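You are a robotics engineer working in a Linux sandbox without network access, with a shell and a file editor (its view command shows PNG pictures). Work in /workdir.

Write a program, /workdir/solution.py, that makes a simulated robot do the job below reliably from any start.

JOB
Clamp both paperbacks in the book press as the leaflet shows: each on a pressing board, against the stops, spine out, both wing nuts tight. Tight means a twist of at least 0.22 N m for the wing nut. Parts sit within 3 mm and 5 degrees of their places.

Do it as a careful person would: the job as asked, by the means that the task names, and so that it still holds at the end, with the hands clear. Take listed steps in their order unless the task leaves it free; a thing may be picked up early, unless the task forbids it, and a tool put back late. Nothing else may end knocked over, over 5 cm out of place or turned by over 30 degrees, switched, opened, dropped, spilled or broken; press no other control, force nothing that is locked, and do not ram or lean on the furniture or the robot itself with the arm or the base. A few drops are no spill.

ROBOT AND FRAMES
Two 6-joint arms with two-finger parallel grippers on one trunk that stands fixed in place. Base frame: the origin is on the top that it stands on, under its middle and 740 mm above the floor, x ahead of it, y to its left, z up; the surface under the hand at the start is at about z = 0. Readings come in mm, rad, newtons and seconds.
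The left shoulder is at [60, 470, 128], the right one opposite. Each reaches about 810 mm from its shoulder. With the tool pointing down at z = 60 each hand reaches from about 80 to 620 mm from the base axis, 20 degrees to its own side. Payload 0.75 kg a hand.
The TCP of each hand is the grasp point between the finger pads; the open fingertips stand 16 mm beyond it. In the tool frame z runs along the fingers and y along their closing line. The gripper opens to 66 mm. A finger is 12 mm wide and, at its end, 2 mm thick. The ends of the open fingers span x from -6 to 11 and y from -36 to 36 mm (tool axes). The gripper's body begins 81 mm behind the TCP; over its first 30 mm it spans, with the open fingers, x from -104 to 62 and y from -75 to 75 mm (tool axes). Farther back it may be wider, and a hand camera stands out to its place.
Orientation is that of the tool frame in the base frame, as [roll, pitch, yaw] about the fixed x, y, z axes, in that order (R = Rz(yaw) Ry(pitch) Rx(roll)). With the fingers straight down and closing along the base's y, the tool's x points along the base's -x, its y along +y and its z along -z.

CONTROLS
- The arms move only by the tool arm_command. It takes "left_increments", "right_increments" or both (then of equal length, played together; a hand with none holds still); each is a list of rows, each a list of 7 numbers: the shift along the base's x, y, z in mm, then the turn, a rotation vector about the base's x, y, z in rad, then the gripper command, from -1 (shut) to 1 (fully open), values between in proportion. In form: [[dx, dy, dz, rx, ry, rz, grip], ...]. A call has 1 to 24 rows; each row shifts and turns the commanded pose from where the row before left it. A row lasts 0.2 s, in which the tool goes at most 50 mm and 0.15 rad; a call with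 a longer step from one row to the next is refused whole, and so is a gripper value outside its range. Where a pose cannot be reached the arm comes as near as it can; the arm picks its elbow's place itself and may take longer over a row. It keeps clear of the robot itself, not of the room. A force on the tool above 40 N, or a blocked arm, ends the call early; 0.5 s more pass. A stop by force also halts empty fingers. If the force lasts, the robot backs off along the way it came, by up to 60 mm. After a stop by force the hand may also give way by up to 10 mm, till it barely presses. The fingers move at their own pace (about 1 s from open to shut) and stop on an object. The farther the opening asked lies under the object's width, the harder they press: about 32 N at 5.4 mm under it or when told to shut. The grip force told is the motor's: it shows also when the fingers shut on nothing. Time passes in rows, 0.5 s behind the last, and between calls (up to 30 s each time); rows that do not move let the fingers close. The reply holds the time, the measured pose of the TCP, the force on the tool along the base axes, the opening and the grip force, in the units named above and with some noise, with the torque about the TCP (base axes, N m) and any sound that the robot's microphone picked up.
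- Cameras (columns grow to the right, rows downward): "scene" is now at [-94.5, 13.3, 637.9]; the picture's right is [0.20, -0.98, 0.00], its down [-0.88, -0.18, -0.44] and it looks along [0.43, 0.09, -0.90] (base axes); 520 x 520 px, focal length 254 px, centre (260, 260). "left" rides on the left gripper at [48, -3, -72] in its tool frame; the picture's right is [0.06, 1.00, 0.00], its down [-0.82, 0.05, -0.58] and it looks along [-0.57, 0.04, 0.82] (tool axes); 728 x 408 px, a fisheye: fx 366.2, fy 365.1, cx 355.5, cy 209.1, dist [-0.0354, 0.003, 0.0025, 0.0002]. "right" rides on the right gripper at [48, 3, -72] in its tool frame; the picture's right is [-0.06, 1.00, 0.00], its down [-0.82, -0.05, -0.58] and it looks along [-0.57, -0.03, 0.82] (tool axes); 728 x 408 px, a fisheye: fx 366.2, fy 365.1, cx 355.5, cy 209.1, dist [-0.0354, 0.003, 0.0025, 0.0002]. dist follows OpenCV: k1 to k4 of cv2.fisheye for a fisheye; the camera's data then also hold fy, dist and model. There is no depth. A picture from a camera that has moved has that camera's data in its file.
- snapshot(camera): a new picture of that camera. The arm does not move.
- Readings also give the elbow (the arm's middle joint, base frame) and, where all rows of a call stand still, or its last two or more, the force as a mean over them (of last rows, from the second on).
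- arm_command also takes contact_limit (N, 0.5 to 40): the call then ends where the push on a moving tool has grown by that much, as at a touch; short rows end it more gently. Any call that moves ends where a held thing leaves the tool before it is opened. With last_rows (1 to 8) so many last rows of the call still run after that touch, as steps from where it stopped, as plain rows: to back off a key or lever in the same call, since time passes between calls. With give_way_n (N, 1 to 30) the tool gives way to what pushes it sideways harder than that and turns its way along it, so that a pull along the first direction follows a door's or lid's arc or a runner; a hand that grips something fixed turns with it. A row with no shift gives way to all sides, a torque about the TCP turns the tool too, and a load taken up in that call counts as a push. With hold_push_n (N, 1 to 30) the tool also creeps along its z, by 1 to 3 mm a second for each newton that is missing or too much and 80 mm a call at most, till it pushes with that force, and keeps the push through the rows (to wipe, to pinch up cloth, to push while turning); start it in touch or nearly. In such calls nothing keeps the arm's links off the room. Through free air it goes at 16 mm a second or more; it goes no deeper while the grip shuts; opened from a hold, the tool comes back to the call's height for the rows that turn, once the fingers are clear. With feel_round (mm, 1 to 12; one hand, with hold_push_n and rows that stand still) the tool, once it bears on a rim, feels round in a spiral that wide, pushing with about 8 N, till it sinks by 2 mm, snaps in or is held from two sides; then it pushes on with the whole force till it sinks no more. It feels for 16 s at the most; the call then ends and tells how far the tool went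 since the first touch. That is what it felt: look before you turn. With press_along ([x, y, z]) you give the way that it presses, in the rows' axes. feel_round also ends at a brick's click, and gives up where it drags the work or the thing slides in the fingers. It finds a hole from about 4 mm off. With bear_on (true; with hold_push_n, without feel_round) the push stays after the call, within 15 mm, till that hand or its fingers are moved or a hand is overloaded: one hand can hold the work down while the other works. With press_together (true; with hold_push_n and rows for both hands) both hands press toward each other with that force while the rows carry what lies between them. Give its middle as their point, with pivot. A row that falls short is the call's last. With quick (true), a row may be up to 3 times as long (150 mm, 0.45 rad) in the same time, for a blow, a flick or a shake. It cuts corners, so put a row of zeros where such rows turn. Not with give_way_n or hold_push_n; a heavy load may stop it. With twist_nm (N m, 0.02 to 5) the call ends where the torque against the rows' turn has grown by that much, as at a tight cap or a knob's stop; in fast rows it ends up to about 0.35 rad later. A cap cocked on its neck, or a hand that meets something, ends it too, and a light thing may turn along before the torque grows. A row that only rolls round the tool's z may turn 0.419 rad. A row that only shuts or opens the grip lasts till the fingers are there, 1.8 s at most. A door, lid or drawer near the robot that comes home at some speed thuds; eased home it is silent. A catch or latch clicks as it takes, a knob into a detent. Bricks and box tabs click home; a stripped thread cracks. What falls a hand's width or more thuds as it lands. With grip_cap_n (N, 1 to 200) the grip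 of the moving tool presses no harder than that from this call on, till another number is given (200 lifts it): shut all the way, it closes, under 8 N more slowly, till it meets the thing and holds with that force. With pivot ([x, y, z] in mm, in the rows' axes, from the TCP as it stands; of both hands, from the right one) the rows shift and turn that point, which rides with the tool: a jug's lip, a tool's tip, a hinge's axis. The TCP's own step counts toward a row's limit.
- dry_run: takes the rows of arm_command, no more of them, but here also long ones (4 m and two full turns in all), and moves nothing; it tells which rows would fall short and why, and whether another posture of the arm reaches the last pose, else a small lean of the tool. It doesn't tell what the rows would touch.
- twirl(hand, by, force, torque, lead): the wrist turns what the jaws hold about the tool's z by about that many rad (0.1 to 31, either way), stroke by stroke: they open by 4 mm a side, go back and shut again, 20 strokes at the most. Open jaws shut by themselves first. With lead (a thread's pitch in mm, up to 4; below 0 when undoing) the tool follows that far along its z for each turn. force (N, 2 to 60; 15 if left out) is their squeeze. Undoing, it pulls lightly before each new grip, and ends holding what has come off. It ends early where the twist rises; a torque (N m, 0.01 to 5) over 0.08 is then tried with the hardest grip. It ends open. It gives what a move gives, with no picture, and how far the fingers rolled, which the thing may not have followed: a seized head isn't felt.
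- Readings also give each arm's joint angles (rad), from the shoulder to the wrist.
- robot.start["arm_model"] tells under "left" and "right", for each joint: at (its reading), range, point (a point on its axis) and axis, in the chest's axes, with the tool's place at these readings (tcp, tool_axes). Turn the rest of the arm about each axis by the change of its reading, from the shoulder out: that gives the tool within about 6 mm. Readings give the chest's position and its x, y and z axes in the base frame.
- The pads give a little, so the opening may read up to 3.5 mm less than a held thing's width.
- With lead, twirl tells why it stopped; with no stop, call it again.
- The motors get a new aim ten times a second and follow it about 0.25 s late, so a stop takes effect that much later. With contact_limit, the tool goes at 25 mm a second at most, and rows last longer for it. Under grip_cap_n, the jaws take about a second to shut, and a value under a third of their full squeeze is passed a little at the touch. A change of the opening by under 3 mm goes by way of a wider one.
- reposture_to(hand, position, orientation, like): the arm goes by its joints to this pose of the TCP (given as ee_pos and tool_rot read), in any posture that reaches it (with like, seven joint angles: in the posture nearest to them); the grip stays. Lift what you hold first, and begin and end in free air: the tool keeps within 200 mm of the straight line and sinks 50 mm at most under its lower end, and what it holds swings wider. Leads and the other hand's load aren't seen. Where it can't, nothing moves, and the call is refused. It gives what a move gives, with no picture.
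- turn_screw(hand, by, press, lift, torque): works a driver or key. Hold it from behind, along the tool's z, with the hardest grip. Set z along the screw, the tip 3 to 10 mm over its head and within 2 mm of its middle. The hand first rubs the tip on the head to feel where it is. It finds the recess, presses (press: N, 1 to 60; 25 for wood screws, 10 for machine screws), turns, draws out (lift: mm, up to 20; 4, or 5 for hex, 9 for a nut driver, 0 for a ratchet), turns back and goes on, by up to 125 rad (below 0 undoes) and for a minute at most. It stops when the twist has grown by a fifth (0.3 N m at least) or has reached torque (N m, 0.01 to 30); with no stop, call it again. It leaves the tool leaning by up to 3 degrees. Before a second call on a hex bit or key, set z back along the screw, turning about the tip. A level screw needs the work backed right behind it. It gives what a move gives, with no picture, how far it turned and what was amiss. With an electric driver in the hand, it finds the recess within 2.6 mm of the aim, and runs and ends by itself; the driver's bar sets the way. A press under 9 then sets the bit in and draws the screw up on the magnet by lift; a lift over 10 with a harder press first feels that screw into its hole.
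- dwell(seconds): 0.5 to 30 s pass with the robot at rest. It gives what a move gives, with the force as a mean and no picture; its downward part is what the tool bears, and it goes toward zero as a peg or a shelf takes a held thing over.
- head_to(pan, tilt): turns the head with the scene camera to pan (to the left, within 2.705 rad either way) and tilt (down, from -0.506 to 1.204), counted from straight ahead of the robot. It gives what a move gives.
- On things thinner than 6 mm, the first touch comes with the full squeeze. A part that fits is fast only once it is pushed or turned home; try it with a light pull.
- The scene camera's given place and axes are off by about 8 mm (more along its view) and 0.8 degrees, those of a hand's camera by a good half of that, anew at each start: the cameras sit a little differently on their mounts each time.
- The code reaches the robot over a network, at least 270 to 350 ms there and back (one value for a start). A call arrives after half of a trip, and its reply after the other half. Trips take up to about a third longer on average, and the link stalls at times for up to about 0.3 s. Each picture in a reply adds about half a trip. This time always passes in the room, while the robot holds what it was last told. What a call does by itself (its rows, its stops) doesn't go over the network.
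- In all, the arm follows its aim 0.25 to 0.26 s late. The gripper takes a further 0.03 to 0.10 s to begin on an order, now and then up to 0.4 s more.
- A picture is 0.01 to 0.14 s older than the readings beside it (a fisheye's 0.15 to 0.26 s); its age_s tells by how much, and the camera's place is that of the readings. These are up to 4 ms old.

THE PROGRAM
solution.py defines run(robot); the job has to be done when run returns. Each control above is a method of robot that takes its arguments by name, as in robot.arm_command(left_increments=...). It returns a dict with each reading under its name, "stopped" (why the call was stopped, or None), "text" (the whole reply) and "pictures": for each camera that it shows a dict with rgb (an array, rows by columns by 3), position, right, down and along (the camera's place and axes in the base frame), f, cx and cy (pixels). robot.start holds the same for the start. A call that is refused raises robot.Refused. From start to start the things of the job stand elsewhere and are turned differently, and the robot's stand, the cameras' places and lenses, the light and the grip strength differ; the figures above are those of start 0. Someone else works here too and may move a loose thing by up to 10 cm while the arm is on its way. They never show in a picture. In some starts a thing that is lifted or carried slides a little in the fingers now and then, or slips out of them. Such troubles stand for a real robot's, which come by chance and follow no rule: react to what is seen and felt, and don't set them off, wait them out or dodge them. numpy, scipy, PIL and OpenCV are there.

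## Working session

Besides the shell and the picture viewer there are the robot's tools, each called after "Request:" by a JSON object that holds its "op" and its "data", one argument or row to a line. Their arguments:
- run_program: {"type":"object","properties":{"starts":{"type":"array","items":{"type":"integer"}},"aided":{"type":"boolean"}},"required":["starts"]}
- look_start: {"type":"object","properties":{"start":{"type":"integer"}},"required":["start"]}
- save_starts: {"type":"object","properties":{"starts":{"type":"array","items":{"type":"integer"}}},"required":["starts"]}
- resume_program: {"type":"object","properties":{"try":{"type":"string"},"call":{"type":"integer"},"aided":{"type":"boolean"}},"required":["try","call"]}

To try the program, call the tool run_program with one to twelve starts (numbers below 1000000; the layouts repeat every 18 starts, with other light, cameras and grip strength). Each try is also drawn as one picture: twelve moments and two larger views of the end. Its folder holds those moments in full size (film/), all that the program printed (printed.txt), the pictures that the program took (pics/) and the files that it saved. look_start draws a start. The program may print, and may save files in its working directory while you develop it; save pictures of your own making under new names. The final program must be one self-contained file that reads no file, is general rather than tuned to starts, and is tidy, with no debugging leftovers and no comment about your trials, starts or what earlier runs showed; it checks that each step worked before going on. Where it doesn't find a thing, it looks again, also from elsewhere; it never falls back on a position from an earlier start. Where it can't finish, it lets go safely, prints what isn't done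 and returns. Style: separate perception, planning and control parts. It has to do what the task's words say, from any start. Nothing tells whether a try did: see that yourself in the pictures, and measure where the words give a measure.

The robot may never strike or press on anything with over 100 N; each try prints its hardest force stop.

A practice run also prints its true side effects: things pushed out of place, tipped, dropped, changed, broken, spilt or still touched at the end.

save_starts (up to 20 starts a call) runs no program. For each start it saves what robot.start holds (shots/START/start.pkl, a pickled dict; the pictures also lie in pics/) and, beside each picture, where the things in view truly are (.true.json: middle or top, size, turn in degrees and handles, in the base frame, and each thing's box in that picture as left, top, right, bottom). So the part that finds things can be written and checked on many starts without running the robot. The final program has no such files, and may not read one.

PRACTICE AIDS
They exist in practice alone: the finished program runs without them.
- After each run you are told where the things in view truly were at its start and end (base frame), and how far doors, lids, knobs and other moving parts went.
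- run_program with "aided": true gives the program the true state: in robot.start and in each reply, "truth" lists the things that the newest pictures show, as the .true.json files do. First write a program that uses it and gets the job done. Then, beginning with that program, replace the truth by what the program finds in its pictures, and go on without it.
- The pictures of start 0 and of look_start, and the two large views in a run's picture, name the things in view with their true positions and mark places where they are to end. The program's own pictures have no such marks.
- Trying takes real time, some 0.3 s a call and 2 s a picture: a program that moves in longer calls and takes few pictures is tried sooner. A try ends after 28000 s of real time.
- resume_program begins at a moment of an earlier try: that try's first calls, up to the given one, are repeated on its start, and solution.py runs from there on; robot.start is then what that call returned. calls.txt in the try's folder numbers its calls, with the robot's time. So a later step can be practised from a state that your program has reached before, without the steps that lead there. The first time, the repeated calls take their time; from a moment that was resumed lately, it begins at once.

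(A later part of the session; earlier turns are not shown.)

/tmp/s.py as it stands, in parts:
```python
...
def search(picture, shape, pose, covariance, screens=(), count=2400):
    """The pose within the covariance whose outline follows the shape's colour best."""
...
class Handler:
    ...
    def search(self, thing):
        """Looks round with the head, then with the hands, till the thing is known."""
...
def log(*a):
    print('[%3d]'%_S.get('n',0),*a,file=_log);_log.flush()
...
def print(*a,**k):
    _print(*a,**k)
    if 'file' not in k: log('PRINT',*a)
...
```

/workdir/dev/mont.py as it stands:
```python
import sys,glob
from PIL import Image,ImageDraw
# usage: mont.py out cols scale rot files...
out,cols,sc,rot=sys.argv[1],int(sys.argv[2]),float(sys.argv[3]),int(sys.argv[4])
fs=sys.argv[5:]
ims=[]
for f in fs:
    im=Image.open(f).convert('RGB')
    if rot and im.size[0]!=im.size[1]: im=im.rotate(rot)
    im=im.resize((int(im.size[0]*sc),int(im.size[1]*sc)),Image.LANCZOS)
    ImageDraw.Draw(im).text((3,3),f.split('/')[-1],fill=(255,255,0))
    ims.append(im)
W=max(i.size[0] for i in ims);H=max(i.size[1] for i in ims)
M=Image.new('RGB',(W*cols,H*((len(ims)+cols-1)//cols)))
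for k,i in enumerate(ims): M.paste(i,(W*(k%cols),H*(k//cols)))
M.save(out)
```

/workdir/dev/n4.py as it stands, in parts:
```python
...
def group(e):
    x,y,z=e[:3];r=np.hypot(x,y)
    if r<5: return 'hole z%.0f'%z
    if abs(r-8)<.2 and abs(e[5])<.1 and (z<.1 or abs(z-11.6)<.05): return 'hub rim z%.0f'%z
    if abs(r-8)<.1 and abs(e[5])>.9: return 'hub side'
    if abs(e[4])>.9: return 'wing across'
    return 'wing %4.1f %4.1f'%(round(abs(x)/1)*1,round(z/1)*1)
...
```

View /tmp/m.jpg

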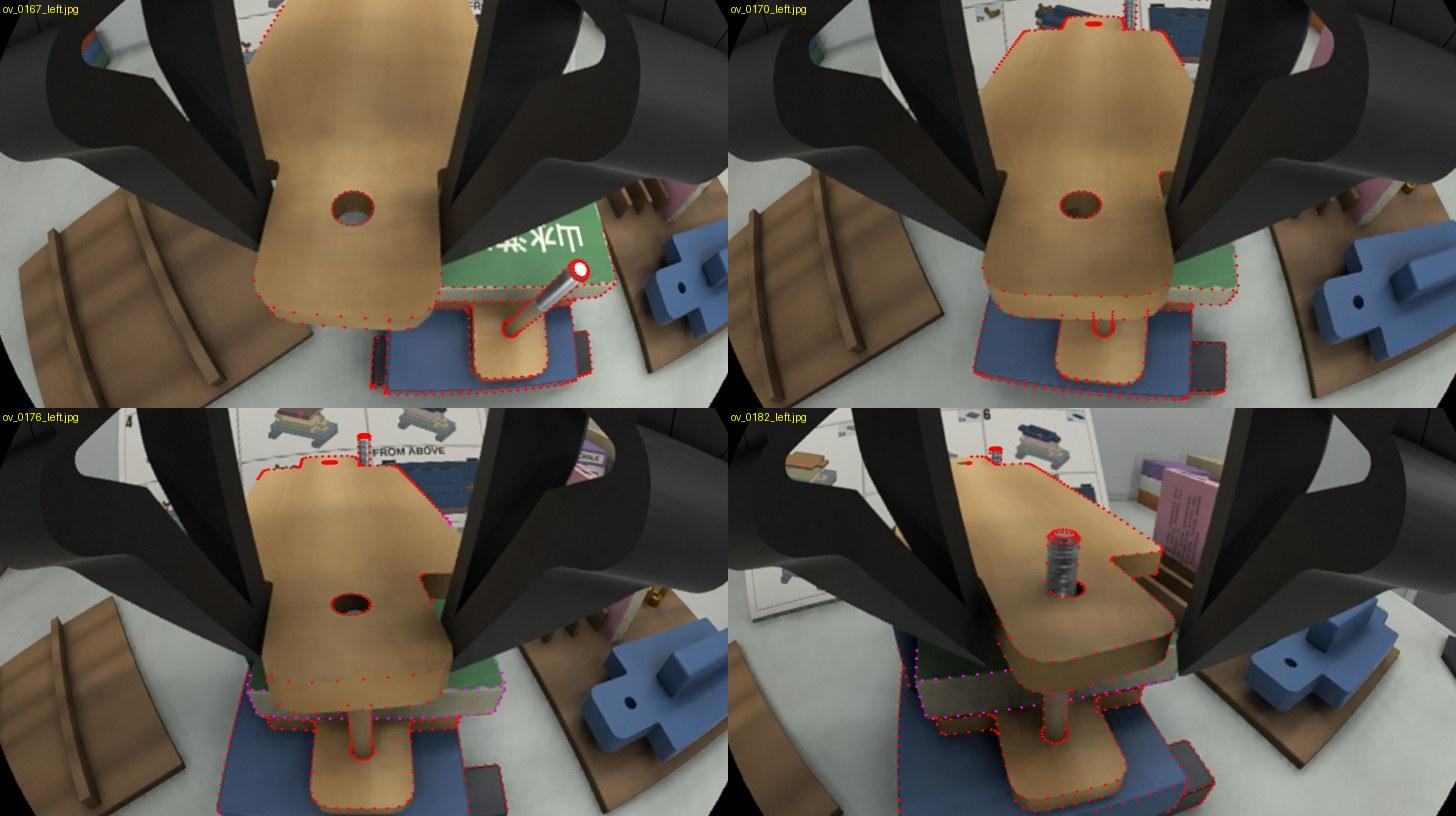

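```bash
cd /workdir && cat > /tmp/droop.py <<'E'
import re,glob,sys
import numpy as np
for f in sorted(glob.glob('runs/02[578]_start*/log.txt')):
    prev=None; out=[]
    last=''
    for l in open(f):
        m=re.search(r'\[ *(\d+)\]  see (left|right) (pressing board|platen|green paperback|pink paperback|wing nut) OK.*chi (\d+) d \[(.*?)\] at \[(.*?)\].*held \[(.*?)\]',l)
        if m:
            d=np.array(m.group(5).split(),float); at=np.array(m.group(6).split(),float)
            if np.abs(d[3:]).max()>3.5 or np.abs(d[:3]).max()>5:
                out.append(f"{m.group(1)}:{m.group(3)[:6]} d{d.round().astype(int).tolist()} z{at[2]:.0f}")
    print(f[5:17], '; '.join(out[:7]))
E
python /tmp/droop.py | cut -c1-330
```

```text
025_start22/ 107:pressi d[-2, 0, -24, 0, 15, 0] z293
025_start23/ 42:pressi d[-1, 0, -7, 0, -4, 0] z57; 46:pressi d[0, 0, -9, 0, -6, 0] z156
025_start24/ 192:pressi d[-1, 0, -14, 0, 9, 0] z51
025_start26/ 380:wing n d[0, -1, 1, -4, 1, 0] z145; 404:wing n d[0, -1, 0, -7, 0, 0] z147
025_start27/ 47:pressi d[-2, 0, -21, 0, 13, 0] z141; 226:platen d[-1, 1, -5, -2, 0, 0] z162
025_start29/ 
025_start30/ 
025_start31/ 250:pressi d[0, 0, -7, 0, 5, 0] z160
025_start32/ 176:pressi d[0, 0, 10, 0, -6, 0] z90; 182:pressi d[0, 0, 5, 1, -3, 0] z86
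025_start34/ 43:pressi d[0, 0, -15, 0, 9, 0] z46; 49:pressi d[0, 0, -9, 0, 5, 0] z150; 191:pressi d[-1, 1, -20, 0, 12, 0] z45; 195:pressi d[0, 0, -12, 0, 7, 0] z153; 201:pressi d[0, 0, -9, 0, 6, 0] z143
025_start35/ 
025_start38/ 
027_start36/ 41:pressi d[0, 0, -9, 0, 6, 0] z58; 148:pressi d[2, 1, -22, -1, 14, 0] z46; 168:pressi d[0, 0, 5, 0, -3, 0] z90
027_start40/ 
027_start41/ 
027_start42/ 349:wing n d[0, 0, 1, -6, 0, 0] z141
027_start43/ 43:pressi d[-3, 0, -24, 0, 15, 0] z45; 47:pressi d[0, 0, -8, 0, 5, 0] z154; 133:pressi d[-1, 0, -18, 0, 11, 0] z50; 137:pressi d[0, 0, -14, 0, 8, 0] z152; 184:pink p d[-3, 3, 1, 0, 0, 5] z232; 229:platen d[-2, 0, -7, 1, 0, 0] z60
027_start44/ 
027_start46/ 
027_start47/ 364:wing n d[0, 1, 0, 5, 0, 0] z143
027_start49/ 48:pressi d[1, 4, -19, 2, -11, -2] z147; 136:pressi d[0, 0, -13, 0, 8, 0] z149; 330:platen d[0, 0, 0, 0, -4, 0] z149; 336:platen d[0, 0, 0, 0, -4, -1] z149; 342:platen d[0, 0, 0, 0, -5, 1] z148; 353:platen d[0, 0, 0, 0, -4, 1] z149; 371:platen d[1, 0, 0, 0, -6, 0] z147
027_start50/ 40:pressi d[0, 1, -12, 0, 7, 0] z53; 346:wing n d[1, 0, 0, 0, 6, 0] z143
027_start51/ 150:pressi d[1, 0, -15, 0, -9, 0] z145; 155:pressi d[0, 0, -8, 0, -3, 0] z142; 189:pink p d[0, 6, 0, 0, 0, 0] z205
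027_start53/ 144:pressi d[0, 0, -5, 0, 3, 0] z92
028_start56/ 
028_start57/ 50:pressi d[0, 0, -7, 0, 4, 0] z146; 111:green  d[0, 6, 0, 0, 0, -1] z130; 151:pressi d[0, 0, -8, 0, 5, 0] z156; 154:pressi d[0, 0, -7, 0, 4, 0] z158; 157:pressi d[0, 0, -8, 0, 5, 0] z146; 266:platen d[-3, 1, -9, -2, 3, 0] z53
028_start59/ 
028_start61/ 126:pressi d[1, 0, -13, 0, -8, 0] z148; 129:pressi d[0, 0, -7, 0, -5, 0] z158; 165:pink p d[-2, 8, 1, 0, 0, 5] z224; 213:platen d[-1, 1, -5, -1, 1, 0] z60
028_start62/ 
028_start63/ 
028_start64/ 172:pressi d[0, 0, -9, -1, 5, 0] z150; 261:platen d[0, 0, -6, 1, 1, 0] z61
028_start65/ 46:pressi d[0, 0, -12, 1, 7, 0] z157; 49:pressi d[0, 0, -12, 0, 7, 0] z147; 111:green  d[0, 10, 0, 0, 0, -2] z177; 180:pressi d[0, 0, -11, 0, 7, 0] z151; 391:wing n d[0, -2, -3, -7, 0, 1] z187; 523:wing n d[0, 0, 1, -5, 0, 0] z146; 562:wing n d[0, 1, -1, 5, 0, 0] z141
028_start66/ 103:green  d[0, 17, 0, 0, 0, -1] z66; 148:pressi d[0, 0, -9, 0, 5, 0] z155; 154:pressi d[0, 0, -6, 0, 4, 0] z147; 226:pink p d[2, 6, 0, 0, 0, 1] z155
028_start67/ 395:wing n d[0, 0, 0, 5, 0, 2] z38; 433:wing n d[0, -1, -2, -5, 0, 1] z34
028_start70/ 
028_start71/ 170:pressi d[-2, 6, -23, 0, 14, 3] z129; 176:pressi d[1, 13, -11, 2, 7, 8] z121; 178:pressi d[2, 11, -4, 1, 3, 7] z119; 180:pressi d[1, 10, 4, 3, -2, 6] z116; 182:pressi d[2, 13, 2, 1, -1, 8] z117
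```

```bash
cd /workdir && grep -nE "STEP|PLAN|PRINT|STOPPED|SOUND|SEATED|PUSH|CLEAR" runs/028_start62/log.txt | cut -c1-200 | head -60; tail -42 runs/028_start62/log.txt | cut -c1-220
```

```text
1:[  0] STEP 0 calibrate t 0.0 cpu 1
14:[ 30] STEP 1 fit_plate t 103.8 cpu 33
16:[ 30] PLAN pressing board places 0 0.1s ('left', 'grasp', [0], 'final', array([358.9, 109.7,  56. ,  -0. ,   0. , -42.8]))
62:[ 69] STEP 2 seat_book t 199.8 cpu 50
64:[ 69] PLAN green paperback places 0 0.0s None
73:[ 72] PLAN green paperback places 1088 0.7s None
74:[ 72] PRINT Trouble: no hand can bring the green paperback to its place.
75:[ 72] CLEAR left at [267.  496.7 304.9]  F [ 9.  -0.2  7.2] T [ 0.1  -0.24  0.06] gap 55.7 0.1
76:[ 73] CLEAR right at [ 265.5 -496.5  305.4]  F [-0.3 -0.5 -0.2] T [ 0.   -0.03  0.  ] gap 66.0 0.1
85:[ 76] PLAN green paperback places 0 0.0s None
94:[ 78] PLAN green paperback places 1088 0.5s ('right', 'grasp', [3], 'via', array([160. ,   0. ,  52.5, -90. ,  -0. ,  -0. ]))
103:[102] PLAN green paperback places 0 0.1s ('left', 'grasp', [3], 'final', array([365.4, 116.5,  98.4, -17.4, -43.7, 130.6]))
130:[140] PUSH 0 2.0 [ -1.3 -18.8  -0.2]
139:[151] PUSHED 0 True [-2.4 -1.6  0.3]
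140:[151] PUSH -1.0 0.0 [-2.4 -1.6  0.3]
149:[163] PUSHED -1.0 True [ 1.3 -0.4  0.1]
150:[163] SEATED [ 1.3 -0.4  0.1]
151:[163] STEP 3 fit_plate t 421.7 cpu 89
153:[163] PLAN pressing board places 0 0.0s ('left', 'grasp', [2], 'final', array([355.1, 106.8,  84.7,   0. ,  -0. , 136.4]))
219:[205] STEP 4 seat_book t 530.0 cpu 113
221:[205] PLAN pink paperback places 0 0.0s None
228:[208] PLAN pink paperback places 1138 0.6s ('right', 'grasp', [3], 'via', array([160. ,   0. ,  52.5, -90. ,  -0. ,  -0. ]))
237:[229] PLAN pink paperback places 0 0.1s ('left', 'grasp', [10], 'final', array([365.3, 117.5, 126. , -17.4, -43.7, 130.6]))
272:[269] PUSH 0 2.0 [ -3.6 -19.5  -0.7]
285:[277] PUSHED 0 True [-3.6 -1.6  0.5]
286:[277] PUSH -1.0 0.0 [-3.6 -1.6  0.5]
309:[293] PUSHED -1.0 True [-0.4 -0.8  0.1]
310:[293] SEATED [-0.4 -0.8  0.1]
311:[293] STEP 5 fit_plate t 742.7 cpu 143
313:[293] PLAN platen places 0 0.0s None
319:[296] PLAN platen places 360 0.1s ('right', 'grasp', [3], 'via', array([130., -30.,   0.,   0.,   0.,  60.]))
328:[317] PLAN platen places 0 0.0s ('left', 'grasp', [3], 'final', array([355. , 107.5, 110.5,  -0. ,   0.1, -43.5]))
382:[350] STEP 6 screw_on t 869.0 cpu 161
385:[354] PLAN wing nut places 0 0.2s ('right', 'grasp', [5], 'final', array([420.3,  45.4, 127.3,   0. ,   0.1, -13.5]))
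489:[447] STEP 7 screw_on t 1104.5 cpu 191
491:[447] PLAN wing nut places 0 0.1s None
495:[451] PLAN wing nut places 3821 5.7s ('right', 'grasp', [0], 'via', array([130., -30.,   0.,   0.,   0.,  30.]))
500:[455] PLAN wing nut places 0 0.1s None
504:[458] PLAN wing nut places 3821 5.7s ('right', 'grasp', [0], 'via', array([130., -30.,   0.,   0.,   0.,  30.]))
516:[476] PLAN wing nut places 0 0.2s ('left', 'grasp', [0], 'final', array([ 289.7,  168.9,  127.6,   -0.1,    0.1, -178.5]))
629:[564] STEP 8 tighten t 1398.0 cpu 243
747:[792] STOPPED arm_command stopped in row 3 (left hand): the held thing left the tool; the commanded pose is now the measured one
758:[814] STOPPED arm_command stopped in row 3 (left hand): the held thing left the tool; the commanded pose is now the measured one
828:[879] PRINT Trouble: the wing nut isn't where it was put.
829:[879] CLEAR left at [372.5 116.6 253.2]  F [-15.2  16.1 -11. ] T [ 0.   -0.18  0.01] gap 65.6 0.0
830:[882] CLEAR right at [ 266.2 -498.7  308.2]  F [-0.1  0.   0. ] T [-0.01 -0.02  0.  ] gap 59.8 0.0
833:[886] PRINT  "solution.py", line 2157, in tighten
[872]  see left wing nut FAIL (137 0.30 0.19) (137 0.30 0.18) chi 1 d [ 0.7 -0.1 -0.   0.2  0.2  0.2] at [420.7  45.1 130.4] yaw -166.3 up [-0.3 -0.6 57.3] 
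[872]  see left press OK (50 0.74 0.90) chi 0 d [ 0.4  0.3  0.   0.  -0.1 -0. ] at [354.8 107.1  66. ] yaw 136.5 up [ 0.1  0.  57.3] 
[872]  see left pressing board FAIL (13 0.69 0.07) chi 3 d [ 0.2 -0.3  0.2  0.  -0.  -0.3] at [355.1 106.9  54.2] yaw -43.4 up [ 0.5  0.5 57.3] 
[872]  see left green paperback FAIL (0 0.00 0.00) chi 0 d [0. 0. 0. 0. 0. 0.] at [358.  112.3  69. ] yaw 136.5 up [ 0.7  0.2 57.3] 
[872]  see left pressing board FAIL (15 0.73 0.19) chi 0 d [-0.   0.1  0.1  0.1  0.  -0.1] at [355.2 105.9  83.3] yaw 136.4 up [ 0.5  0.2 57.3] 
[872]  see left pink paperback OK (27 0.89 0.54) chi 0 d [ 0.1  0.2  0.1  0.  -0.   0.1] at [359.3 110.9  96.2] yaw 136.5 up [ 0.1  0.2 57.3] 
[872]  see left platen OK (107 0.96 0.70) chi 11 d [ 0.2 -0.5  0.   0.6  0.3  0.3] at [354.6 108.  126. ] yaw -43.3 up [ 0.4  0.3 57.3] 
[872]  see left wing nut FAIL (0 0.00 0.00) chi 0 d [ 0. -0.  0.  0.  0.  0.] at [290.  169.2 130.9] yaw 152.5 up [ 0.4 -0.  57.3] 
[876]  see left wing nut FAIL (112 0.53 0.34) (118 0.56 0.30) chi 0 d [-0.3 -0.2  0.7  0.2  0.   0.3] at [420.7  45.1 130.3] yaw -166.3 up [-0.3 -0.6 57.3] 
[876]  see left press OK (180 0.79 0.83) chi 1 d [-0.2 -0.7 -0.4 -0.  -0.  -0.1] at [354.9 107.1  66. ] yaw 136.5 up [ 0.1  0.  57.3] 
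[876]  see left pressing board FAIL (13 0.92 0.02) chi 1 d [ 0.3 -0.5 -0.1  0.   0.   0.1] at [355.1 106.9  54.2] yaw -43.3 up [ 0.5  0.5 57.3] 
[876]  see left green paperback FAIL (2 1.00 -0.01) chi 0 d [ 0.2  0.   0.  -0.  -0.   0.1] at [358.  112.3  69. ] yaw 136.5 up [ 0.7  0.2 57.3] 
[876]  see left pressing board FAIL (24 0.75 0.00) chi 6 d [-0.9 -0.4  0.2  0.  -0.  -0.1] at [355.2 105.9  83.3] yaw 136.4 up [ 0.5  0.2 57.3] 
[876]  see left pink paperback OK (79 0.92 0.29) chi 12 d [ 0.8  0.7  0.9 -0.  -0.3  0. ] at [359.3 110.9  96.3] yaw 136.5 up [ 0.2  0.2 57.3] 
[876]  see left platen OK (156 0.90 0.62) chi 6 d [ 0.1  0.4 -0.1 -0.8 -0.1 -0. ] at [354.6 108.  126. ] yaw -43.3 up [ 0.5  0.3 57.3] 
[876]  see left wing nut FAIL (0 0.00 0.00) chi 0 d [ 0.  0. -0.  0.  0.  0.] at [290.  169.2 130.9] yaw 152.5 up [ 0.4 -0.  57.3] 
[879]  see left wing nut FAIL (146 0.38 -0.04) (119 0.61 0.05) chi 1 d [-0.4  0.1 -0.1  0.1 -0.7  0.5] at [420.7  45.1 130.3] yaw -166.3 up [-0.3 -0.6 57.3] 
[879]  see left press OK (114 0.91 0.87) chi 1 d [ 0.2 -0.7 -0.4 -0.2  0.  -0. ] at [354.8 107.1  66. ] yaw 136.5 up [ 0.1  0.  57.3] 
[879]  see left pressing board FAIL (2 0.00 -0.00) chi 0 d [ 0.  0.  0.  0. -0.  0.] at [355.1 106.9  54.2] yaw -43.4 up [ 0.5  0.5 57.3] 
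[879]  see left green paperback FAIL (0 0.00 0.00) chi 0 d [0. 0. 0. 0. 0. 0.] at [358.  112.3  69. ] yaw 136.5 up [ 0.7  0.2 57.3] 
[879]  see left pressing board FAIL (6 1.00 -0.00) chi 1 d [-0.  -0.2  0.   0.   0.   0.1] at [355.2 105.9  83.3] yaw 136.4 up [ 0.5  0.2 57.3] 
[879]  see left pink paperback OK (24 0.96 0.85) chi 0 d [ 0.2  0.1 -0.1  0.  -0.   0.1] at [359.3 110.9  96.3] yaw 136.5 up [ 0.2  0.2 57.3] 
[879]  see left platen OK (136 0.83 0.81) chi 2 d [ 0.3  0.1  0.  -0.4  0.1 -0. ] at [354.6 108.  126. ] yaw -43.3 up [ 0.5  0.3 57.3] 
[879]  see left wing nut FAIL (0 0.00 0.00) chi 0 d [-0.  0. -0.  0.  0.  0.] at [290.  169.2 130.9] yaw 152.5 up [ 0.4 -0.  57.3] 
[879] PRINT Trouble: the wing nut isn't where it was put.
[879] CLEAR left at [372.5 116.6 253.2]  F [-15.2  16.1 -11. ] T [ 0.   -0.18  0.01] gap 65.6 0.0
[882] CLEAR right at [ 266.2 -498.7  308.2]  F [-0.1  0.   0. ] T [-0.01 -0.02  0.  ] gap 59.8 0.0
[886]  see scene press OK (433 0.93 0.71) chi 1 d [-0.2 -0.4  0.2  0.1 -0.1 -0. ] at [354.9 107.1  66. ] yaw 136.5 up [ 0.1  0.  57.3] 
[886] SCAN [('press', [355, 107, 66], 137), ('leafl', [642, 116, 133], -90), ('parts', [356, -171, 15], -90)]
[886] PRINT  "solution.py", line 2157, in tighten
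    nut = max(loose, key=self.nut_level)
  File "solution.py", line 2056, in nut_level
    return self.in_press(nut)[2, 3]
           ~~~~~~~~~~~~~^^^^^
  File "solution.py", line 1854, in in_press
    return inverse(self.world.pose(self.press)) @ self.world.pose(thing)
                                                  ~~~~~~~~~~~~~~~^^^^^^^
  File "solution.py", line 804, in pose
    return self.pose(self.carrier[thing]) @ self.values[thing] if thing in self.carrier else self.values[thing]
                                                                                             ~~~~~~~~~~~^^^^^^^
KeyError: <<run_path>.Thing object at 0x7f56185e5940>
```

```bash
cd /workdir && sed -n 629,812p runs/028_start62/log.txt | grep -E "TURN|STOP|INSPECT|wing nut|SOUND|twist" | grep -v "(0 0.00 0.00)" | cut -c1-230 | tail -50; ls runs/028_start62 | grep -E "ov_08[3-9]" | tr '\n' ' '
```

```text
[587] TURN 0 left lean 8 limit 0.24 False level 122.5 off [ 0.7 -0.4 10.2] 42:0.04 54:0.07 66:0.02 78:0.06 90:0.04 102:0.04 114:0.09 126:0.08 138:0.03 150:0.06 162:0.10 174:0.06 186:0.03 198:0.07 210:0.05 222:0.07 200:-0.01
[590]  see left wing nut OK (126 0.90 0.40) chi 1 d [ 0.6  0.5  1.  -0.3 -0.1 -4.5] at [290.  169.1 133.5] yaw -171.2 up [ 0.3 -0.3 57.3] 
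[590] INSPECT wing nut True [ 90.   -0.4 122.9  -0.3  -0.2  52.3]
[611] TURN 1 left lean 0 limit 0.24 False level 122.3 off [ 0.9 -0.   9.4] 42:0.03 54:0.10 66:0.07 78:0.08 90:0.09 102:0.10 114:0.09 126:0.06 138:0.09 150:0.03 162:0.10 174:0.09 185:0.04 198:0.07 210:0.08 222:0.01 233:0.05 211:0.0
[614]  see left wing nut OK (149 0.84 0.25) chi 1 d [ 0.4 -0.4  0.1 -0.2 -0.5 -0.2] at [420.4  45.  132.9] yaw -161.7 up [ 0.5  1.1 57.3] 
[614] INSPECT wing nut True [-90.3   0.2 122.6   1.5  -0.2  61.5]
[636] TURN 0 left lean 8 limit 0.24 False level 122.0 off [-0.8  0.4 11.2] 42:0.07 54:0.05 66:0.03 78:0.05 90:0.03 102:0.08 114:0.08 126:0.08 138:0.04 150:0.06 162:0.07 174:0.05 186:0.05 198:0.02 210:0.03 222:0.09 234:0.02 211:-0.
[639]  see left wing nut OK (126 0.85 0.40) chi 0 d [-0.2 -0.2  0.3 -0.1  0.1 -3.4] at [290.  169.2 132.9] yaw 4.0 up [ 0.3 -0.3 57.3] 
[639] INSPECT wing nut True [  89.9   -0.4  122.3    0.3   -0.2 -132.5]
[659] TURN 1 left lean 0 limit 0.24 False level 121.7 off [ 1.4 -0.2 10.8] 42:0.01 54:0.01 65:0.07 78:0.03 90:0.08 102:0.09 113:0.05 126:0.05 138:0.07 150:0.04 162:0.10 174:0.13 186:0.08 198:0.07 210:0.10 222:0.04 200:0.01
[662]  see left wing nut FAIL (148 0.34 0.12) (148 0.40 0.15) chi 5 d [-1.  -0.1  0.6  0.3 -0.6 17.6] at [420.5  45.1 132.3] yaw 16.1 up [ 0.6  1.4 57.3] 
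[666]  see left wing nut OK (118 0.93 0.76) chi 21 d [-0.1  0.   0.2 -1.  -1.3 45.1] at [420.4  44.9 132.3] yaw 61.2 up [-0.8  1.5 57.3] 
[666] INSPECT wing nut False [-90.6   0.  121.9  -0.7   1.6 -75.3]
[670]  see left wing nut OK (156 0.87 0.34) chi 2 d [ 0.2  0.3 -0.3  0.7 -0.4  0.1] at [420.6  44.9 132.3] yaw 61.3 up [-0.5  1.  57.3] 
[670]  see left wing nut OK (101 0.89 0.31) chi 2 d [-0.3 -0.2  0.  -0.4  0.3 -6.8] at [290.1 169.2 132.3] yaw -172.7 up [ 0.1 -0.5 57.3] 
[670] INSPECT wing nut True [-90.5  -0.1 122.   -0.3   1.3 -75.2]
[691] TURN 0 left lean 8 limit 0.24 False level 121.4 off [ 0.5 -1.3 12.6] 42:0.01 54:0.08 66:0.06 78:0.07 90:0.06 102:0.10 114:0.04 126:0.09 138:0.06 150:0.10 162:0.09 174:0.08 186:0.03 198:0.10 210:0.07 222:0.08 234:0.08 212:-0.
[694]  see left wing nut OK (126 0.93 0.42) chi 2 d [ 0.   0.4  0.2  1.  -0.2  0.7] at [290.1 169.2 132.4] yaw -172.1 up [ 0.1  0.2 57.3] 
[694] INSPECT wing nut True [ 89.9  -0.4 121.7   0.2  -0.   51.4]
[714] TURN 1 left lean 0 limit 0.24 False level 121.1 off [ 0.8  0.7 12.3] 41:0.02 53:0.06 65:0.04 77:0.11 90:0.06 101:0.06 113:0.10 126:-0.02 137:0.03 149:0.08 161:0.09 173:0.04 185:0.07 197:0.03 209:0.04 221:0.09 233:0.05 211:-0
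[717]  see left wing nut OK (149 0.90 0.34) chi 2 d [ 0.  -0.4 -1.  -0.7  0.7 -2.3] at [420.6  45.1 131.7] yaw -123.1 up [-0.1  0.6 57.3] 
[717]  see left wing nut OK (99 0.86 0.40) chi 1 d [ 0.1  0.1  0.2  0.3  0.1 -5.5] at [290.1 169.2 131.8] yaw 1.0 up [ 0.2  0.  57.3] 
[717] INSPECT wing nut True [-90.4  -0.1 121.3   0.8   0.1 100.3]
[739] TURN 0 left lean 8 limit 0.24 False level 120.7 off [ 0.9 -1.3  9. ] 41:0.08 53:0.07 66:0.02 77:0.05 89:0.06 101:0.05 113:0.04 125:0.05 137:0.04 150:0.04 162:0.06 174:0.06 185:0.08 197:0.11 209:0.14 221:0.13 233:0.14 211:-0.
[742]  see left wing nut OK (120 0.93 0.44) chi 0 d [ 0.2 -0.1 -0.5 -0.1 -0.4 -0. ] at [290.1 169.2 131.8] yaw 1.0 up [ 0.   0.1 57.3] 
[742] INSPECT wing nut True [  89.9   -0.4  121.1   -0.     0.1 -135.5]
[762] TURN 1 left lean 0 limit 0.24 False level 120.5 off [ 0.  -0.5 10.6] 42:0.05 54:0.06 66:0.05 78:0.11 90:0.02 102:0.06 114:0.09 126:0.07 138:0.10 150:0.09 162:0.09 174:0.08 186:0.05 198:0.08 210:0.05 222:0.09 200:-0.02
[765]  see left wing nut OK (152 0.78 0.33) chi 7 d [-0.1  0.1  0.  -0.2 -0.7 25.1] at [420.7  45.1 131.1] yaw 80.5 up [-0.5  0.3 57.3] 
[765]  see left wing nut OK (117 0.85 0.37) chi 2 d [-0.   0.1  0.2 -0.7 -0.9 -2.6] at [290.  169.2 131.1] yaw -172.0 up [ 0.8 -0.1 57.3] 
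[765] INSPECT wing nut True [-90.3  -0.3 120.8  -0.4   0.6 -56. ]
[782] TURN 0 left lean 8 limit 0.24 True level 120.4 off [-0.8  0.4 11.4] 42:0.02 54:0.07 66:0.09 78:0.09 89:0.09 102:0.04 114:0.10 126:0.11 137:0.07 150:0.09 161:0.16 173:0.31 151:-0.02
[784]  see left wing nut OK (110 0.89 0.47) chi 1 d [ 0.2 -0.1 -0.2  0.3  0.5  0.5] at [290.  169.2 131.1] yaw -171.7 up [ 0.6  0.  57.3] 
[784] INSPECT wing nut True [ 89.9  -0.3 120.5   0.2  -0.5  51.9]
[792] STOPPED arm_command stopped in row 3 (left hand): the held thing left the tool; the commanded pose is now the measured one
[794] TURN 1 left lean 0 limit 0.24 True level 120.4 off [ 0.7 -1.6  9.3] 42:0.08 53:0.12 65:0.13 77:0.26 65:0.00 54:-0.05
[797]  see left wing nut OK (106 0.88 0.54) chi 0 d [-0.3  0.2  0.1 -0.2  0.4  0. ] at [290.  169.2 131. ] yaw 163.8 up [ 0.3  0.  57.3] 
[797] INSPECT wing nut True [ 89.9  -0.3 120.3   0.1  -0.2  27.3]
[814] STOPPED arm_command stopped in row 3 (left hand): the held thing left the tool; the commanded pose is now the measured one
[816] TURN 1 left lean 0 limit 0.48 True level 120.3 off [ 0.3 -1.4  9.9] 41:0.01 46:0.08 50:0.20 51:0.26 52:0.26 53:0.29 54:0.30 56:0.33 57:0.37 58:0.37 59:0.40 60:0.39 61:0.44 62:0.47 63:0.49 52:-0.02 42:0.01
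[819]  see left wing nut OK (104 0.83 0.57) chi 0 d [ 0.3 -0.2 -0.3  0.1 -0.2  3.7] at [420.7  45.2 130.7] yaw -36.8 up [-0.6  0.4 57.3] 
[819] INSPECT wing nut True [ -90.4   -0.3  120.2   -0.8   -0.3 -173.2]
[854] TURN 0 left lean 8 limit 0.48 False level 119.7 off [-1.  -0.  10.6] 42:0.05 46:0.07 51:0.07 56:0.10 60:0.35 61:0.34 63:0.11 68:0.06 73:0.09 78:0.10 82:0.10 87:0.11 92:0.12 96:0.11 101:0.13 106:0.01 111:0.06 116:0.04 121:0.0
[856]  see left wing nut FAIL (104 0.37 0.24) (102 0.45 0.25) chi 2 d [  0.3  -0.8   0.7  -0.4   0.  -10.5] at [420.6  45.1 130.1] yaw -162.8 up [-0.4  0.2 57.3] 
[860]  see left wing nut OK (118 0.58 0.38) (118 0.62 0.32) chi 1 d [-0.  -0.5  1.  -0.8  0.2 -4.5] at [420.6  45.1 130.2] yaw -167.2 up [-0.4 -0.2 57.3] 
[860] INSPECT wing nut False [-90.3  -0.4 119.8  -0.4   0.5  56.3]
[864]  see left wing nut FAIL (144 0.31 0.18) (98 0.33 0.21) chi 2 d [-0.1  0.1  1.4  0.4 -0.2 -0.1] at [420.6  45.2 130.2] yaw -167.1 up [-0.5 -0.3 57.3] 
[868]  see left wing nut OK (112 0.44 0.28) (108 0.60 0.42) chi 4 d [ 0.2 -0.5  5.9 -0.9 -1.   1.4] at [420.7  45.2 130.3] yaw -166.4 up [-0.3 -0.6 57.3] 
[868] INSPECT wing nut False [-90.3  -0.4 120.   -0.8   0.3  57.2]
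[872]  see left wing nut FAIL (137 0.30 0.19) (137 0.30 0.18) chi 1 d [ 0.7 -0.1 -0.   0.2  0.2  0.2] at [420.7  45.1 130.4] yaw -166.3 up [-0.3 -0.6 57.3] 
[876]  see left wing nut FAIL (112 0.53 0.34) (118 0.56 0.30) chi 0 d [-0.3 -0.2  0.7  0.2  0.   0.3] at [420.7  45.1 130.3] yaw -166.3 up [-0.3 -0.6 57.3] 
ov_0856_left.jpg ov_0860_left.jpg ov_0864_left.jpg ov_0868_left.jpg ov_0872_left.jpg ov_0876_left.jpg ov_0879_left.jpg ov_0886_scene.jpg 
```

```bash
cd /workdir && grep -E "^\[854\] TURN" runs/028_start62/log.txt | cut -c1-500; python dev/mont.py /tmp/m.jpg 2 1 0 runs/028_start62/ov_0819_left.jpg runs/028_start62/ov_0856_left.jpg runs/028_start62/ov_0860_left.jpg runs/028_start62/ov_0868_left.jpg; cat src/c_vision.py
```

```text
[854] TURN 0 left lean 8 limit 0.48 False level 119.7 off [-1.  -0.  10.6] 42:0.05 46:0.07 51:0.07 56:0.10 60:0.35 61:0.34 63:0.11 68:0.06 73:0.09 78:0.10 82:0.10 87:0.11 92:0.12 96:0.11 101:0.13 106:0.01 111:0.06 116:0.04 121:0.05 126:-0.01 130:0.02 135:0.01 140:0.04 145:0.02 149:0.03 154:0.06 159:0.01 164:0.02 169:0.04 174:0.03 178:0.03 156:-0.00
# ============================================================================
# Perception: matching shapes with pictures
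# ============================================================================

# A colour runs from pale to deep in log(red / green) and log(blue / green), against the table's,
# within a width; then come the middle and the width of its log(brightness).
COLOURS = {
    "blue": ((-0.20, 0.28), (-0.60, 0.55), 0.08, -0.7, 1.6),
    "green": ((-0.28, -0.27), (-0.42, -0.45), 0.13, -0.7, 1.6),
    "pink": ((0.24, 0.07), (0.42, 0.12), 0.075, -0.5, 1.6),
    "board": ((0.21, -0.34), (0.30, -0.50), 0.08, -0.1, 0.6),
    "wood": ((0.22, -0.19), (0.28, -0.26), 0.07, -0.9, 0.7),
    "brass": ((0.22, -0.9), (0.50, -1.9), 0.2, -0.9, 1.8),
    "finger": ((0.0, 0.0), (0.0, 0.1), 0.3, -2.2, 0.9),
    "table": ((0.01, -0.01), (-0.02, 0.04), 0.06, -0.1, 0.38),
}


def log_colours(rgb):
    red, green, blue = np.moveaxis(np.log(cv2.GaussianBlur(np.float32(rgb), (0, 0), 0.6) + 4), 2, 0)
    return np.dstack([red - green, blue - green, green])


def table_colour(rgb):
    """The commonest bright and nearly grey colour."""
    colours = log_colours(rgb)[::3, ::3].reshape(-1, 3)
    colours = colours[np.abs(colours[:, :2]).max(1) < 0.25]
    return np.median(colours[colours[:, 2] >= np.percentile(colours[:, 2], 75)], axis=0)


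class Picture:
    """A camera picture with its lens."""

    def __init__(self, data, white):
        self.data, self.image = data, np.float32(data["rgb"])
        self.colours = log_colours(data["rgb"]) - white
        self.focal = np.array([data["f"], data.get("fy", data["f"])])
        self.centre = np.array([data["cx"], data["cy"]])
        rows, columns = np.indices(self.image.shape[:2])
        self.clear = np.float32(np.hypot(columns - self.centre[0], rows - self.centre[1]) < 375)
        self.clear[:4] = self.clear[-4:] = self.clear[:, :4] = self.clear[:, -4:] = 0
        self.memory = {}

    @property
    def given_pose(self):
        u, _, vt = np.linalg.svd(np.column_stack([self.data[axis] for axis in ("right", "down", "along")]))
        return from_axes(*(u @ vt).T, self.data["position"])

    def stretch(self, angle):
        return np.polyval([*self.data["dist"][::-1], 1], angle ** 2)

    def project(self, points):
        if "dist" in self.data:
            off = np.hypot(points[..., 0], points[..., 1]) + 1e-9
            angle = np.minimum(np.arctan2(off, points[..., 2]), 1.7)
            scale = angle * self.stretch(angle) / off
        else:
            scale = 1 / np.maximum(points[..., 2], 1)
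        return points[..., :2] * scale[..., None] * self.focal + self.centre

    def ray(self, pixel):
        plane = (pixel - self.centre) / self.focal
        off = np.linalg.norm(plane)
        angle = np.arctan(off)
        for _ in range(8 if "dist" in self.data else 0):
            angle = off / self.stretch(angle)
        return np.append(np.sin(angle) * unit(plane), np.cos(angle))

    @staticmethod
    def sample(image, pixels):
        layout = pixels.shape[:-1] + image.shape[2:]
        if not pixels.size:
            return np.zeros(layout)
        return cv2.remap(image, np.float32(pixels).reshape(len(pixels), -1, 2), None, cv2.INTER_LINEAR).reshape(layout)

    def cover(self, points):
        """Leaves out what lies behind the convex body with these corners."""
        pairs = np.array(list(itertools.combinations(points, 2)))
        between = np.linspace(pairs[:, 0], pairs[:, 1], 5).reshape(-1, 3)
        outline = cv2.convexHull(np.int32(np.round(self.project(between))))
        cv2.fillConvexPoly(self.clear, outline, 0)
        cv2.polylines(self.clear, [outline], True, 0, 9)

    def tint(self, colour):
        """How well each pixel has this colour, from 0 to 1."""
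        if colour not in self.memory:
            pale, deep, width, brightness, latitude = COLOURS[colour]
            off, run = self.colours[..., :2] - pale, np.subtract(deep, pale)
            off -= np.clip(off @ run / (run @ run), 0, 1)[..., None] * run
            distance = (off ** 2).sum(2) / width ** 2 + ((self.colours[..., 2] - brightness) / latitude) ** 2
            self.memory[colour] = np.float32(1 / (1 + (distance / 1.6) ** 3))
        return self.memory[colour]

    def slopes(self, colour, blur):
        """The colour's gradient at a scale, 1 on a clean border, and whether the pixel counts."""
        if (colour, blur) not in self.memory:
            weight, smooth = (cv2.GaussianBlur(layer, (0, 0), blur) for layer in (self.clear, self.tint(colour) * self.clear))
            down, across = np.gradient(smooth / np.maximum(weight, 0.02))
            layers = np.dstack([2.5 * blur * across, 2.5 * blur * down, np.ones_like(down)])
            self.memory[colour, blur] = np.float32(layers * self.clear[..., None])
        return self.memory[colour, blur]


def screened(points, eye, boxes, slack):
    """Which points lie behind one of the boxes, as seen from the eye."""
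    way = eye - points
    way = np.where(np.abs(way) < 1e-9, 1e-9, way)[:, None]
    a, b = (boxes[:, 0] + slack - points[:, None]) / way, (boxes[:, 1] - slack - points[:, None]) / way
    enter, leave = np.minimum(a, b).max(2), np.maximum(a, b).min(2)
    return ((enter < leave) & (leave > 0) & (enter < 1)).any(1)


class Sighting:
    """The edges that a shape shows at a pose in the camera's frame, and how they move with it."""

    def __init__(self, picture, shape, pose, screens=(), outline_only=False):
        self.picture, self.shape, self.pose = picture, shape, pose
        eye, edges = inverse(pose)[:3, 3], shape.edges
        view = unit(eye - edges[:, :3])
        one, other = (edges[:, 6:9] * view).sum(1), (edges[:, 9:12] * view).sum(1)
        outline = one * other < 0
        keep = np.where(edges[:, 12] > 0, outline, np.maximum(one, other) > 0.05)
        outline &= edges[:, 13] > 0
        keep &= outline | (not outline_only)
        keep[keep] = ~screened(edges[keep, :3], eye, shape.boxes, 0.4)
        for screen, place in screens:
            there = inverse(place)
            keep[keep] = ~screened(carry(there @ pose, edges[keep, :3]), there[:3, 3], screen.boxes, 0.2)
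        edges, self.outline = edges[keep], outline[keep]
        nudges = [shift(0, 0, 0)] + [from_twist(step) for step in np.diag([1e-2] * 3 + [1e-4] * 3)]
        self.pixels, *moved = picture.project(np.array([carry(pose @ nudge, edges[:, :3]) for nudge in nudges]))
        self.motion = np.stack(moved - self.pixels, axis=2) / ([1e-2] * 3 + [1e-4] * 3)
        self.along = unit((self.motion[..., :3] * edges[:, None, 3:6]).sum(2))
        outward = (self.motion[..., :3] * (edges[:, None, 6:9] + edges[:, None, 9:12])).sum(2)
        self.normals = self.along[:, ::-1] * (1, -1)
        self.normals *= np.where((self.normals * outward).sum(1) < 0, -1, 1)[:, None]
        self.rates = (self.motion * self.normals[..., None]).sum(1)
        self.clear = picture.sample(picture.clear, self.pixels) > 0.9

    def span(self, root):
        """By how many pixels the edges move under twists with this root of their covariance."""
        return np.sqrt(((self.rates @ root) ** 2).sum(1).mean())

    def contrast(self, twists, blur):
        """For each twist, the evidence that the colour ends at the outline."""
        chosen = np.flatnonzero(self.outline)[::self.outline.sum() // 110 + 1]
        moves = (np.float32(twists) @ np.float32(self.motion[chosen].reshape(-1, 6).T)).reshape(len(twists), -1, 2)
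        slopes = self.picture.sample(self.picture.slopes(self.shape.colour, blur), moves + np.float32(self.pixels[chosen]))
        weights = np.column_stack([-self.normals[chosen], np.full(len(chosen), -0.1)])
        return slopes.reshape(len(twists), -1) @ np.float32(weights.ravel()) / max(len(chosen), 1)

    def steepness(self, places):
        """How fast the picture changes across each edge sample, at places half a pixel apart."""
        lines = self.pixels[:, None] + np.r_[places[0] - 0.5, places, places[-1] + 0.5][:, None] * self.normals[:, None]
        profile = sum(self.picture.sample(self.picture.image, lines + side * self.along[:, None]) for side in (-1.5, 0, 1.5)) / 3
        return np.linalg.norm(profile[:, 2:] - profile[:, :-2], axis=2), self.picture.sample(self.picture.clear, lines[:, 1:-1]) > 0.9

    def offsets(self, reach):
        """For each edge sample, how far off the likeliest edge lies in the picture, and its strength."""
        places = np.arange(-2 * reach - 0.5, 2 * reach + 0.6, 0.5)
        steep, clear = self.steepness(places)
        before, here, after, places = steep[:, :-2], steep[:, 1:-1], steep[:, 2:], places[1:-1]
        peaks = (here >= before) & (here > after) & clear[:, 1:-1]
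        merit = peaks * here / (here + 25) * np.exp(-0.5 * (places / reach) ** 2)
        best = np.arange(len(merit)), merit.argmax(1)
        bend = np.minimum(before[best] - 2 * here[best] + after[best], -1e-6)
        offsets = places[best[1]] + 0.5 * np.clip(0.5 * (before[best] - after[best]) / bend, -1, 1)
        return offsets, np.clip((here[best] - 3) / 12, 0, 1) * (merit[best] > 0) * self.clear


def anneal(merit, span, count):
    """The best of random draws from a unit normal that close in till they move the picture by about a pixel."""
    generator, best, scale = np.random.default_rng(0), np.zeros((1, 6)), 1.0
    while True:
        draws = np.vstack([best, best[generator.integers(len(best), size=count)] + scale * generator.normal(size=(count, 6))])
        merits = merit(draws, span * scale) - 0.003 * (draws ** 2).sum(1)
        best = draws[np.argsort(-merits)[:max(4, count // 100)]]
        if span * scale < 2.5:
            return merits.max(), best[0]
        scale /= 2


def search(picture, shape, pose, covariance, screens=(), count=2400):
    """The pose within the covariance whose outline follows the shape's colour best."""
    sighting, root = Sighting(picture, shape, pose, screens, True), np.linalg.cholesky(covariance)
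    if len(sighting.pixels) < 6:
        return -1.0, pose
    size = np.abs(np.linalg.det(np.cov(sighting.pixels.T))) ** 0.25

    def merit(draws, span):
        return sighting.contrast(draws @ root.T, 2 ** int(np.log2(np.clip(min(span, size) / 2.5, 1, 16))))

    best, draw = anneal(merit, sighting.span(root), count)
    return best, pose @ from_twist(root @ draw)


def align(picture, shape, pose, covariance, screens=()):
    """The pose a few pixels off at which the most edges of any colour lie under the shape's."""
    sighting, root = Sighting(picture, shape, pose, screens), np.linalg.cholesky(covariance)
    if sighting.clear.sum() < 6:
        return pose
    root = root * min(1, 6 / sighting.span(root))
    steep, clear = sighting.steepness(np.arange(-20, 20.1, 0.5))
    edges = np.float32(np.where(clear, steep / (steep + 10), 0.3)[sighting.clear])
    rates = np.float32(sighting.rates[sighting.clear] @ root)

    def merit(draws, span):
        columns = np.clip(np.float32(2 * draws) @ rates.T + 40.5, 0, 80).astype(int)
        return cv2.blur(edges, (2 * int(span / 2) + 1, 1))[np.arange(len(edges)), columns].mean(1)

    return pose @ from_twist(root @ anneal(merit, sighting.span(root), 1200)[1])


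class Fit:
    """A shape's pose refined on the picture's edges, with what the picture says about it."""

    def __init__(self, picture, shape, pose, expected, covariance, screens=(), reaches=(4, 3, 2, 2, 1.5, 1.5, 1.2)):
        stiffness = np.linalg.inv(covariance)
        for reach in reaches:
            sighting = Sighting(picture, shape, pose, screens)
            offsets, strength = sighting.offsets(reach)
            pull, step = stiffness @ to_twist(inverse(pose) @ expected), np.zeros(6)
            strength = strength * 2.5 * min(1, 80 / max(strength.sum(), 1))
            for _ in range(4):
                misses = offsets - sighting.rates @ step
                weights = strength / (1 + (2 * misses / reach) ** 2) ** 2
                self.information = sighting.rates.T @ (sighting.rates * weights[:, None])
                step = np.linalg.solve(self.information + stiffness, sighting.rates.T @ (weights * offsets) + pull)
            pose = pose @ from_twist(step)
        self.pose, self.gradient = pose, sighting.rates.T @ (weights * (offsets - sighting.rates @ step))
        self.surprise = to_twist(inverse(pose) @ expected) @ stiffness @ to_twist(inverse(pose) @ expected)
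        self.count = int(sighting.clear.sum())
        border = sighting.outline & sighting.clear
        telling, hits = border if shape.glossy else sighting.clear, (np.abs(misses) < 1) & (strength > 0.2 * strength.max(initial=1e-6))
        self.share, self.contrast = hits[telling].sum() / max(telling.sum(), 1), 0.0
        if shape.colour and border.any():
            inside, outside = (picture.sample(picture.tint(shape.colour), sighting.pixels[border] + side * sighting.normals[border])
                               for side in (-1.8, 1.8))
            self.contrast = float((inside - outside).mean())
        self.merit, self.support = self.share * self.contrast * min(self.count, 90), self.count * (self.share - 0.5)
        self.good = self.count >= 20 and self.share > 0.55 and self.contrast > (0.04 if self.support > 25 else 0.12)


def match(picture, shape, expected, covariance, screens=()):
    """Finds a shape about its expected pose in the camera's frame."""
    _, pose = search(picture, shape, expected, covariance, screens)
    _, pose = search(picture, shape, pose, covariance / 16, screens, 800)
    starts = [pose, align(picture, shape, pose, covariance, screens), align(picture, shape, expected, covariance, screens)]
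    fits = [Fit(picture, shape, start, expected, covariance, screens) for start in starts]
    return max(fits, key=lambda fit: (fit.good, fit.support - fit.surprise))


def blobs(picture, camera, shape, height, most):
    """Places at a height over the table where the picture has much of a shape's colour."""
    size = np.sort(np.ptp(shape.bounds, axis=0))[1] * picture.focal[0] / (camera[2, 3] * 1.3)
    density = cv2.GaussianBlur(picture.tint(shape.colour) * picture.clear, (0, 0), max(1.5, size / 3))
    window = np.ones((2 * int(size / 2) + 5,) * 2)
    peaks = np.argwhere((density == cv2.dilate(density, window)) & (density > 0.06))
    places = []
    for row, column in peaks[np.argsort(-density[tuple(peaks.T)])]:
        ray = camera[:3, :3] @ picture.ray(np.array([column, row]))
        place = camera[:3, 3] + ray * (height - camera[2, 3]) / min(ray[2], -1e-3)
        if -60 < place[0] < 760 and abs(place[1]) < 680 and np.hypot(*place[:2]) > 50:
            places.append(place)
    return places[:most]


def discover(picture, camera, shape, rests, screens=(), most=8):
    """Fits of a shape that lies anywhere in view in one of these resting poses, the best first."""
    middle, trials = shape.bounds.mean(0), []
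    size = np.linalg.norm(np.ptp(shape.bounds, axis=0))
    for rest in rests:
        centre = carry(rest, middle)
        doubt = spread((size / 10, size / 10, 4), (1, 1, 7), inverse(rest) @ shift(centre))
        for place, yaw in itertools.product(blobs(picture, camera, shape, centre[2], most), np.arange(0, 360, 20) * DEG):
            pose = inverse(camera) @ shift(place) @ turn(yaw * Z) @ shift(-centre) @ rest
            trials.append((*search(picture, shape, pose, doubt, screens, 250), doubt))
    fits, tried = [], []
    for _, pose, doubt in sorted(trials, key=lambda trial: -trial[0]):
        gaps = [separation(pose, other) for other in tried]
        if len(tried) < 12 and all(distance > size / 8 or angle > 0.5 for distance, angle in gaps):
            tried.append(pose)
            fits.append(match(picture, shape, pose, doubt / 2, screens))
    return sorted(fits, key=lambda fit: -fit.merit)


def title_first(picture, pose):
    """A book's pose in the camera's frame, turned over if the title on its spine isn't at the -x end."""
    spine = np.array([[(end * x, -BOOK_WIDTH / 2, z) for x in range(8, 53, 2) for z in (-2, 0, 2)] for end in (-1, 1)])
    busy = picture.sample(np.float32(picture.colours[..., 2]), picture.project(carry(pose, spine))).std(1)
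    return pose if busy[0] > busy[1] else pose @ turn(np.pi * Y)


def rack_under(green, pink):
    """The pose of the parts holder if the books at these poses stand in it, else None."""
    across = (pink - green)[:3, 3]
    normals = [np.sign(book[:3, 2] @ across) * book[:3, 2] for book in (green, pink)]
    if abs(np.linalg.norm(across) - 55) > 12 or max(angle_between(normal, across) for normal in normals) > 0.35:
        return None
    frame = flat(*(green + pink)[:2, 3] / 2, 0, np.arctan2(*np.sum(normals, axis=0)[1::-1]))
    return frame @ shift(*-np.mean(list(RACK_SLOTS.values()), axis=0), 0)


def find_leaflet(picture, camera):
    """The pose of a sheet with three rows of three dark drawings, or None."""
    brightness = np.float32(picture.colours[..., 2])
    darkness = cv2.morphologyEx(brightness, cv2.MORPH_BLACKHAT, np.ones((25, 25)))
    ink = cv2.GaussianBlur(np.clip(darkness / 0.4, 0, 1), (0, 0), 1.5)
    places = np.array(list(itertools.product(range(300, 800, 8), range(-500, 500, 8), [0])))
    marks = np.vstack([leaflet_marks(0, 0), leaflet_marks(-52, -22), leaflet_marks(52, -22)])
    best, found = 0.62, None
    for yaw in np.arange(-150, -29, 5) * DEG:
        points = carry(inverse(camera), places[:, None] + carry(turn(yaw * Z), marks))
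        seen = picture.sample(ink, picture.project(points))
        merit = seen[:, :9].mean(1) - seen[:, 9:].mean(1)
        if merit.max() > best:
            best, found = merit.max(), flat(*places[merit.argmax()], yaw)
    return found


def clutter_shape(bare, leaflet):
    """Whatever hides the back of the table on either side of the leaflet, in the base frame."""
    shape, depths = Shape(), np.arange(520, 721, 10)
    for y in range(-690, 700, 30):
        if leaflet is None or abs(y - leaflet[1, 3]) > 280:
            open_to = depths[bare(np.outer(depths, X) + y * Y)].max(initial=510)
            shape.solid((open_to + 5, y - 15, 0), (740, y + 15, 105))
    return shape
```

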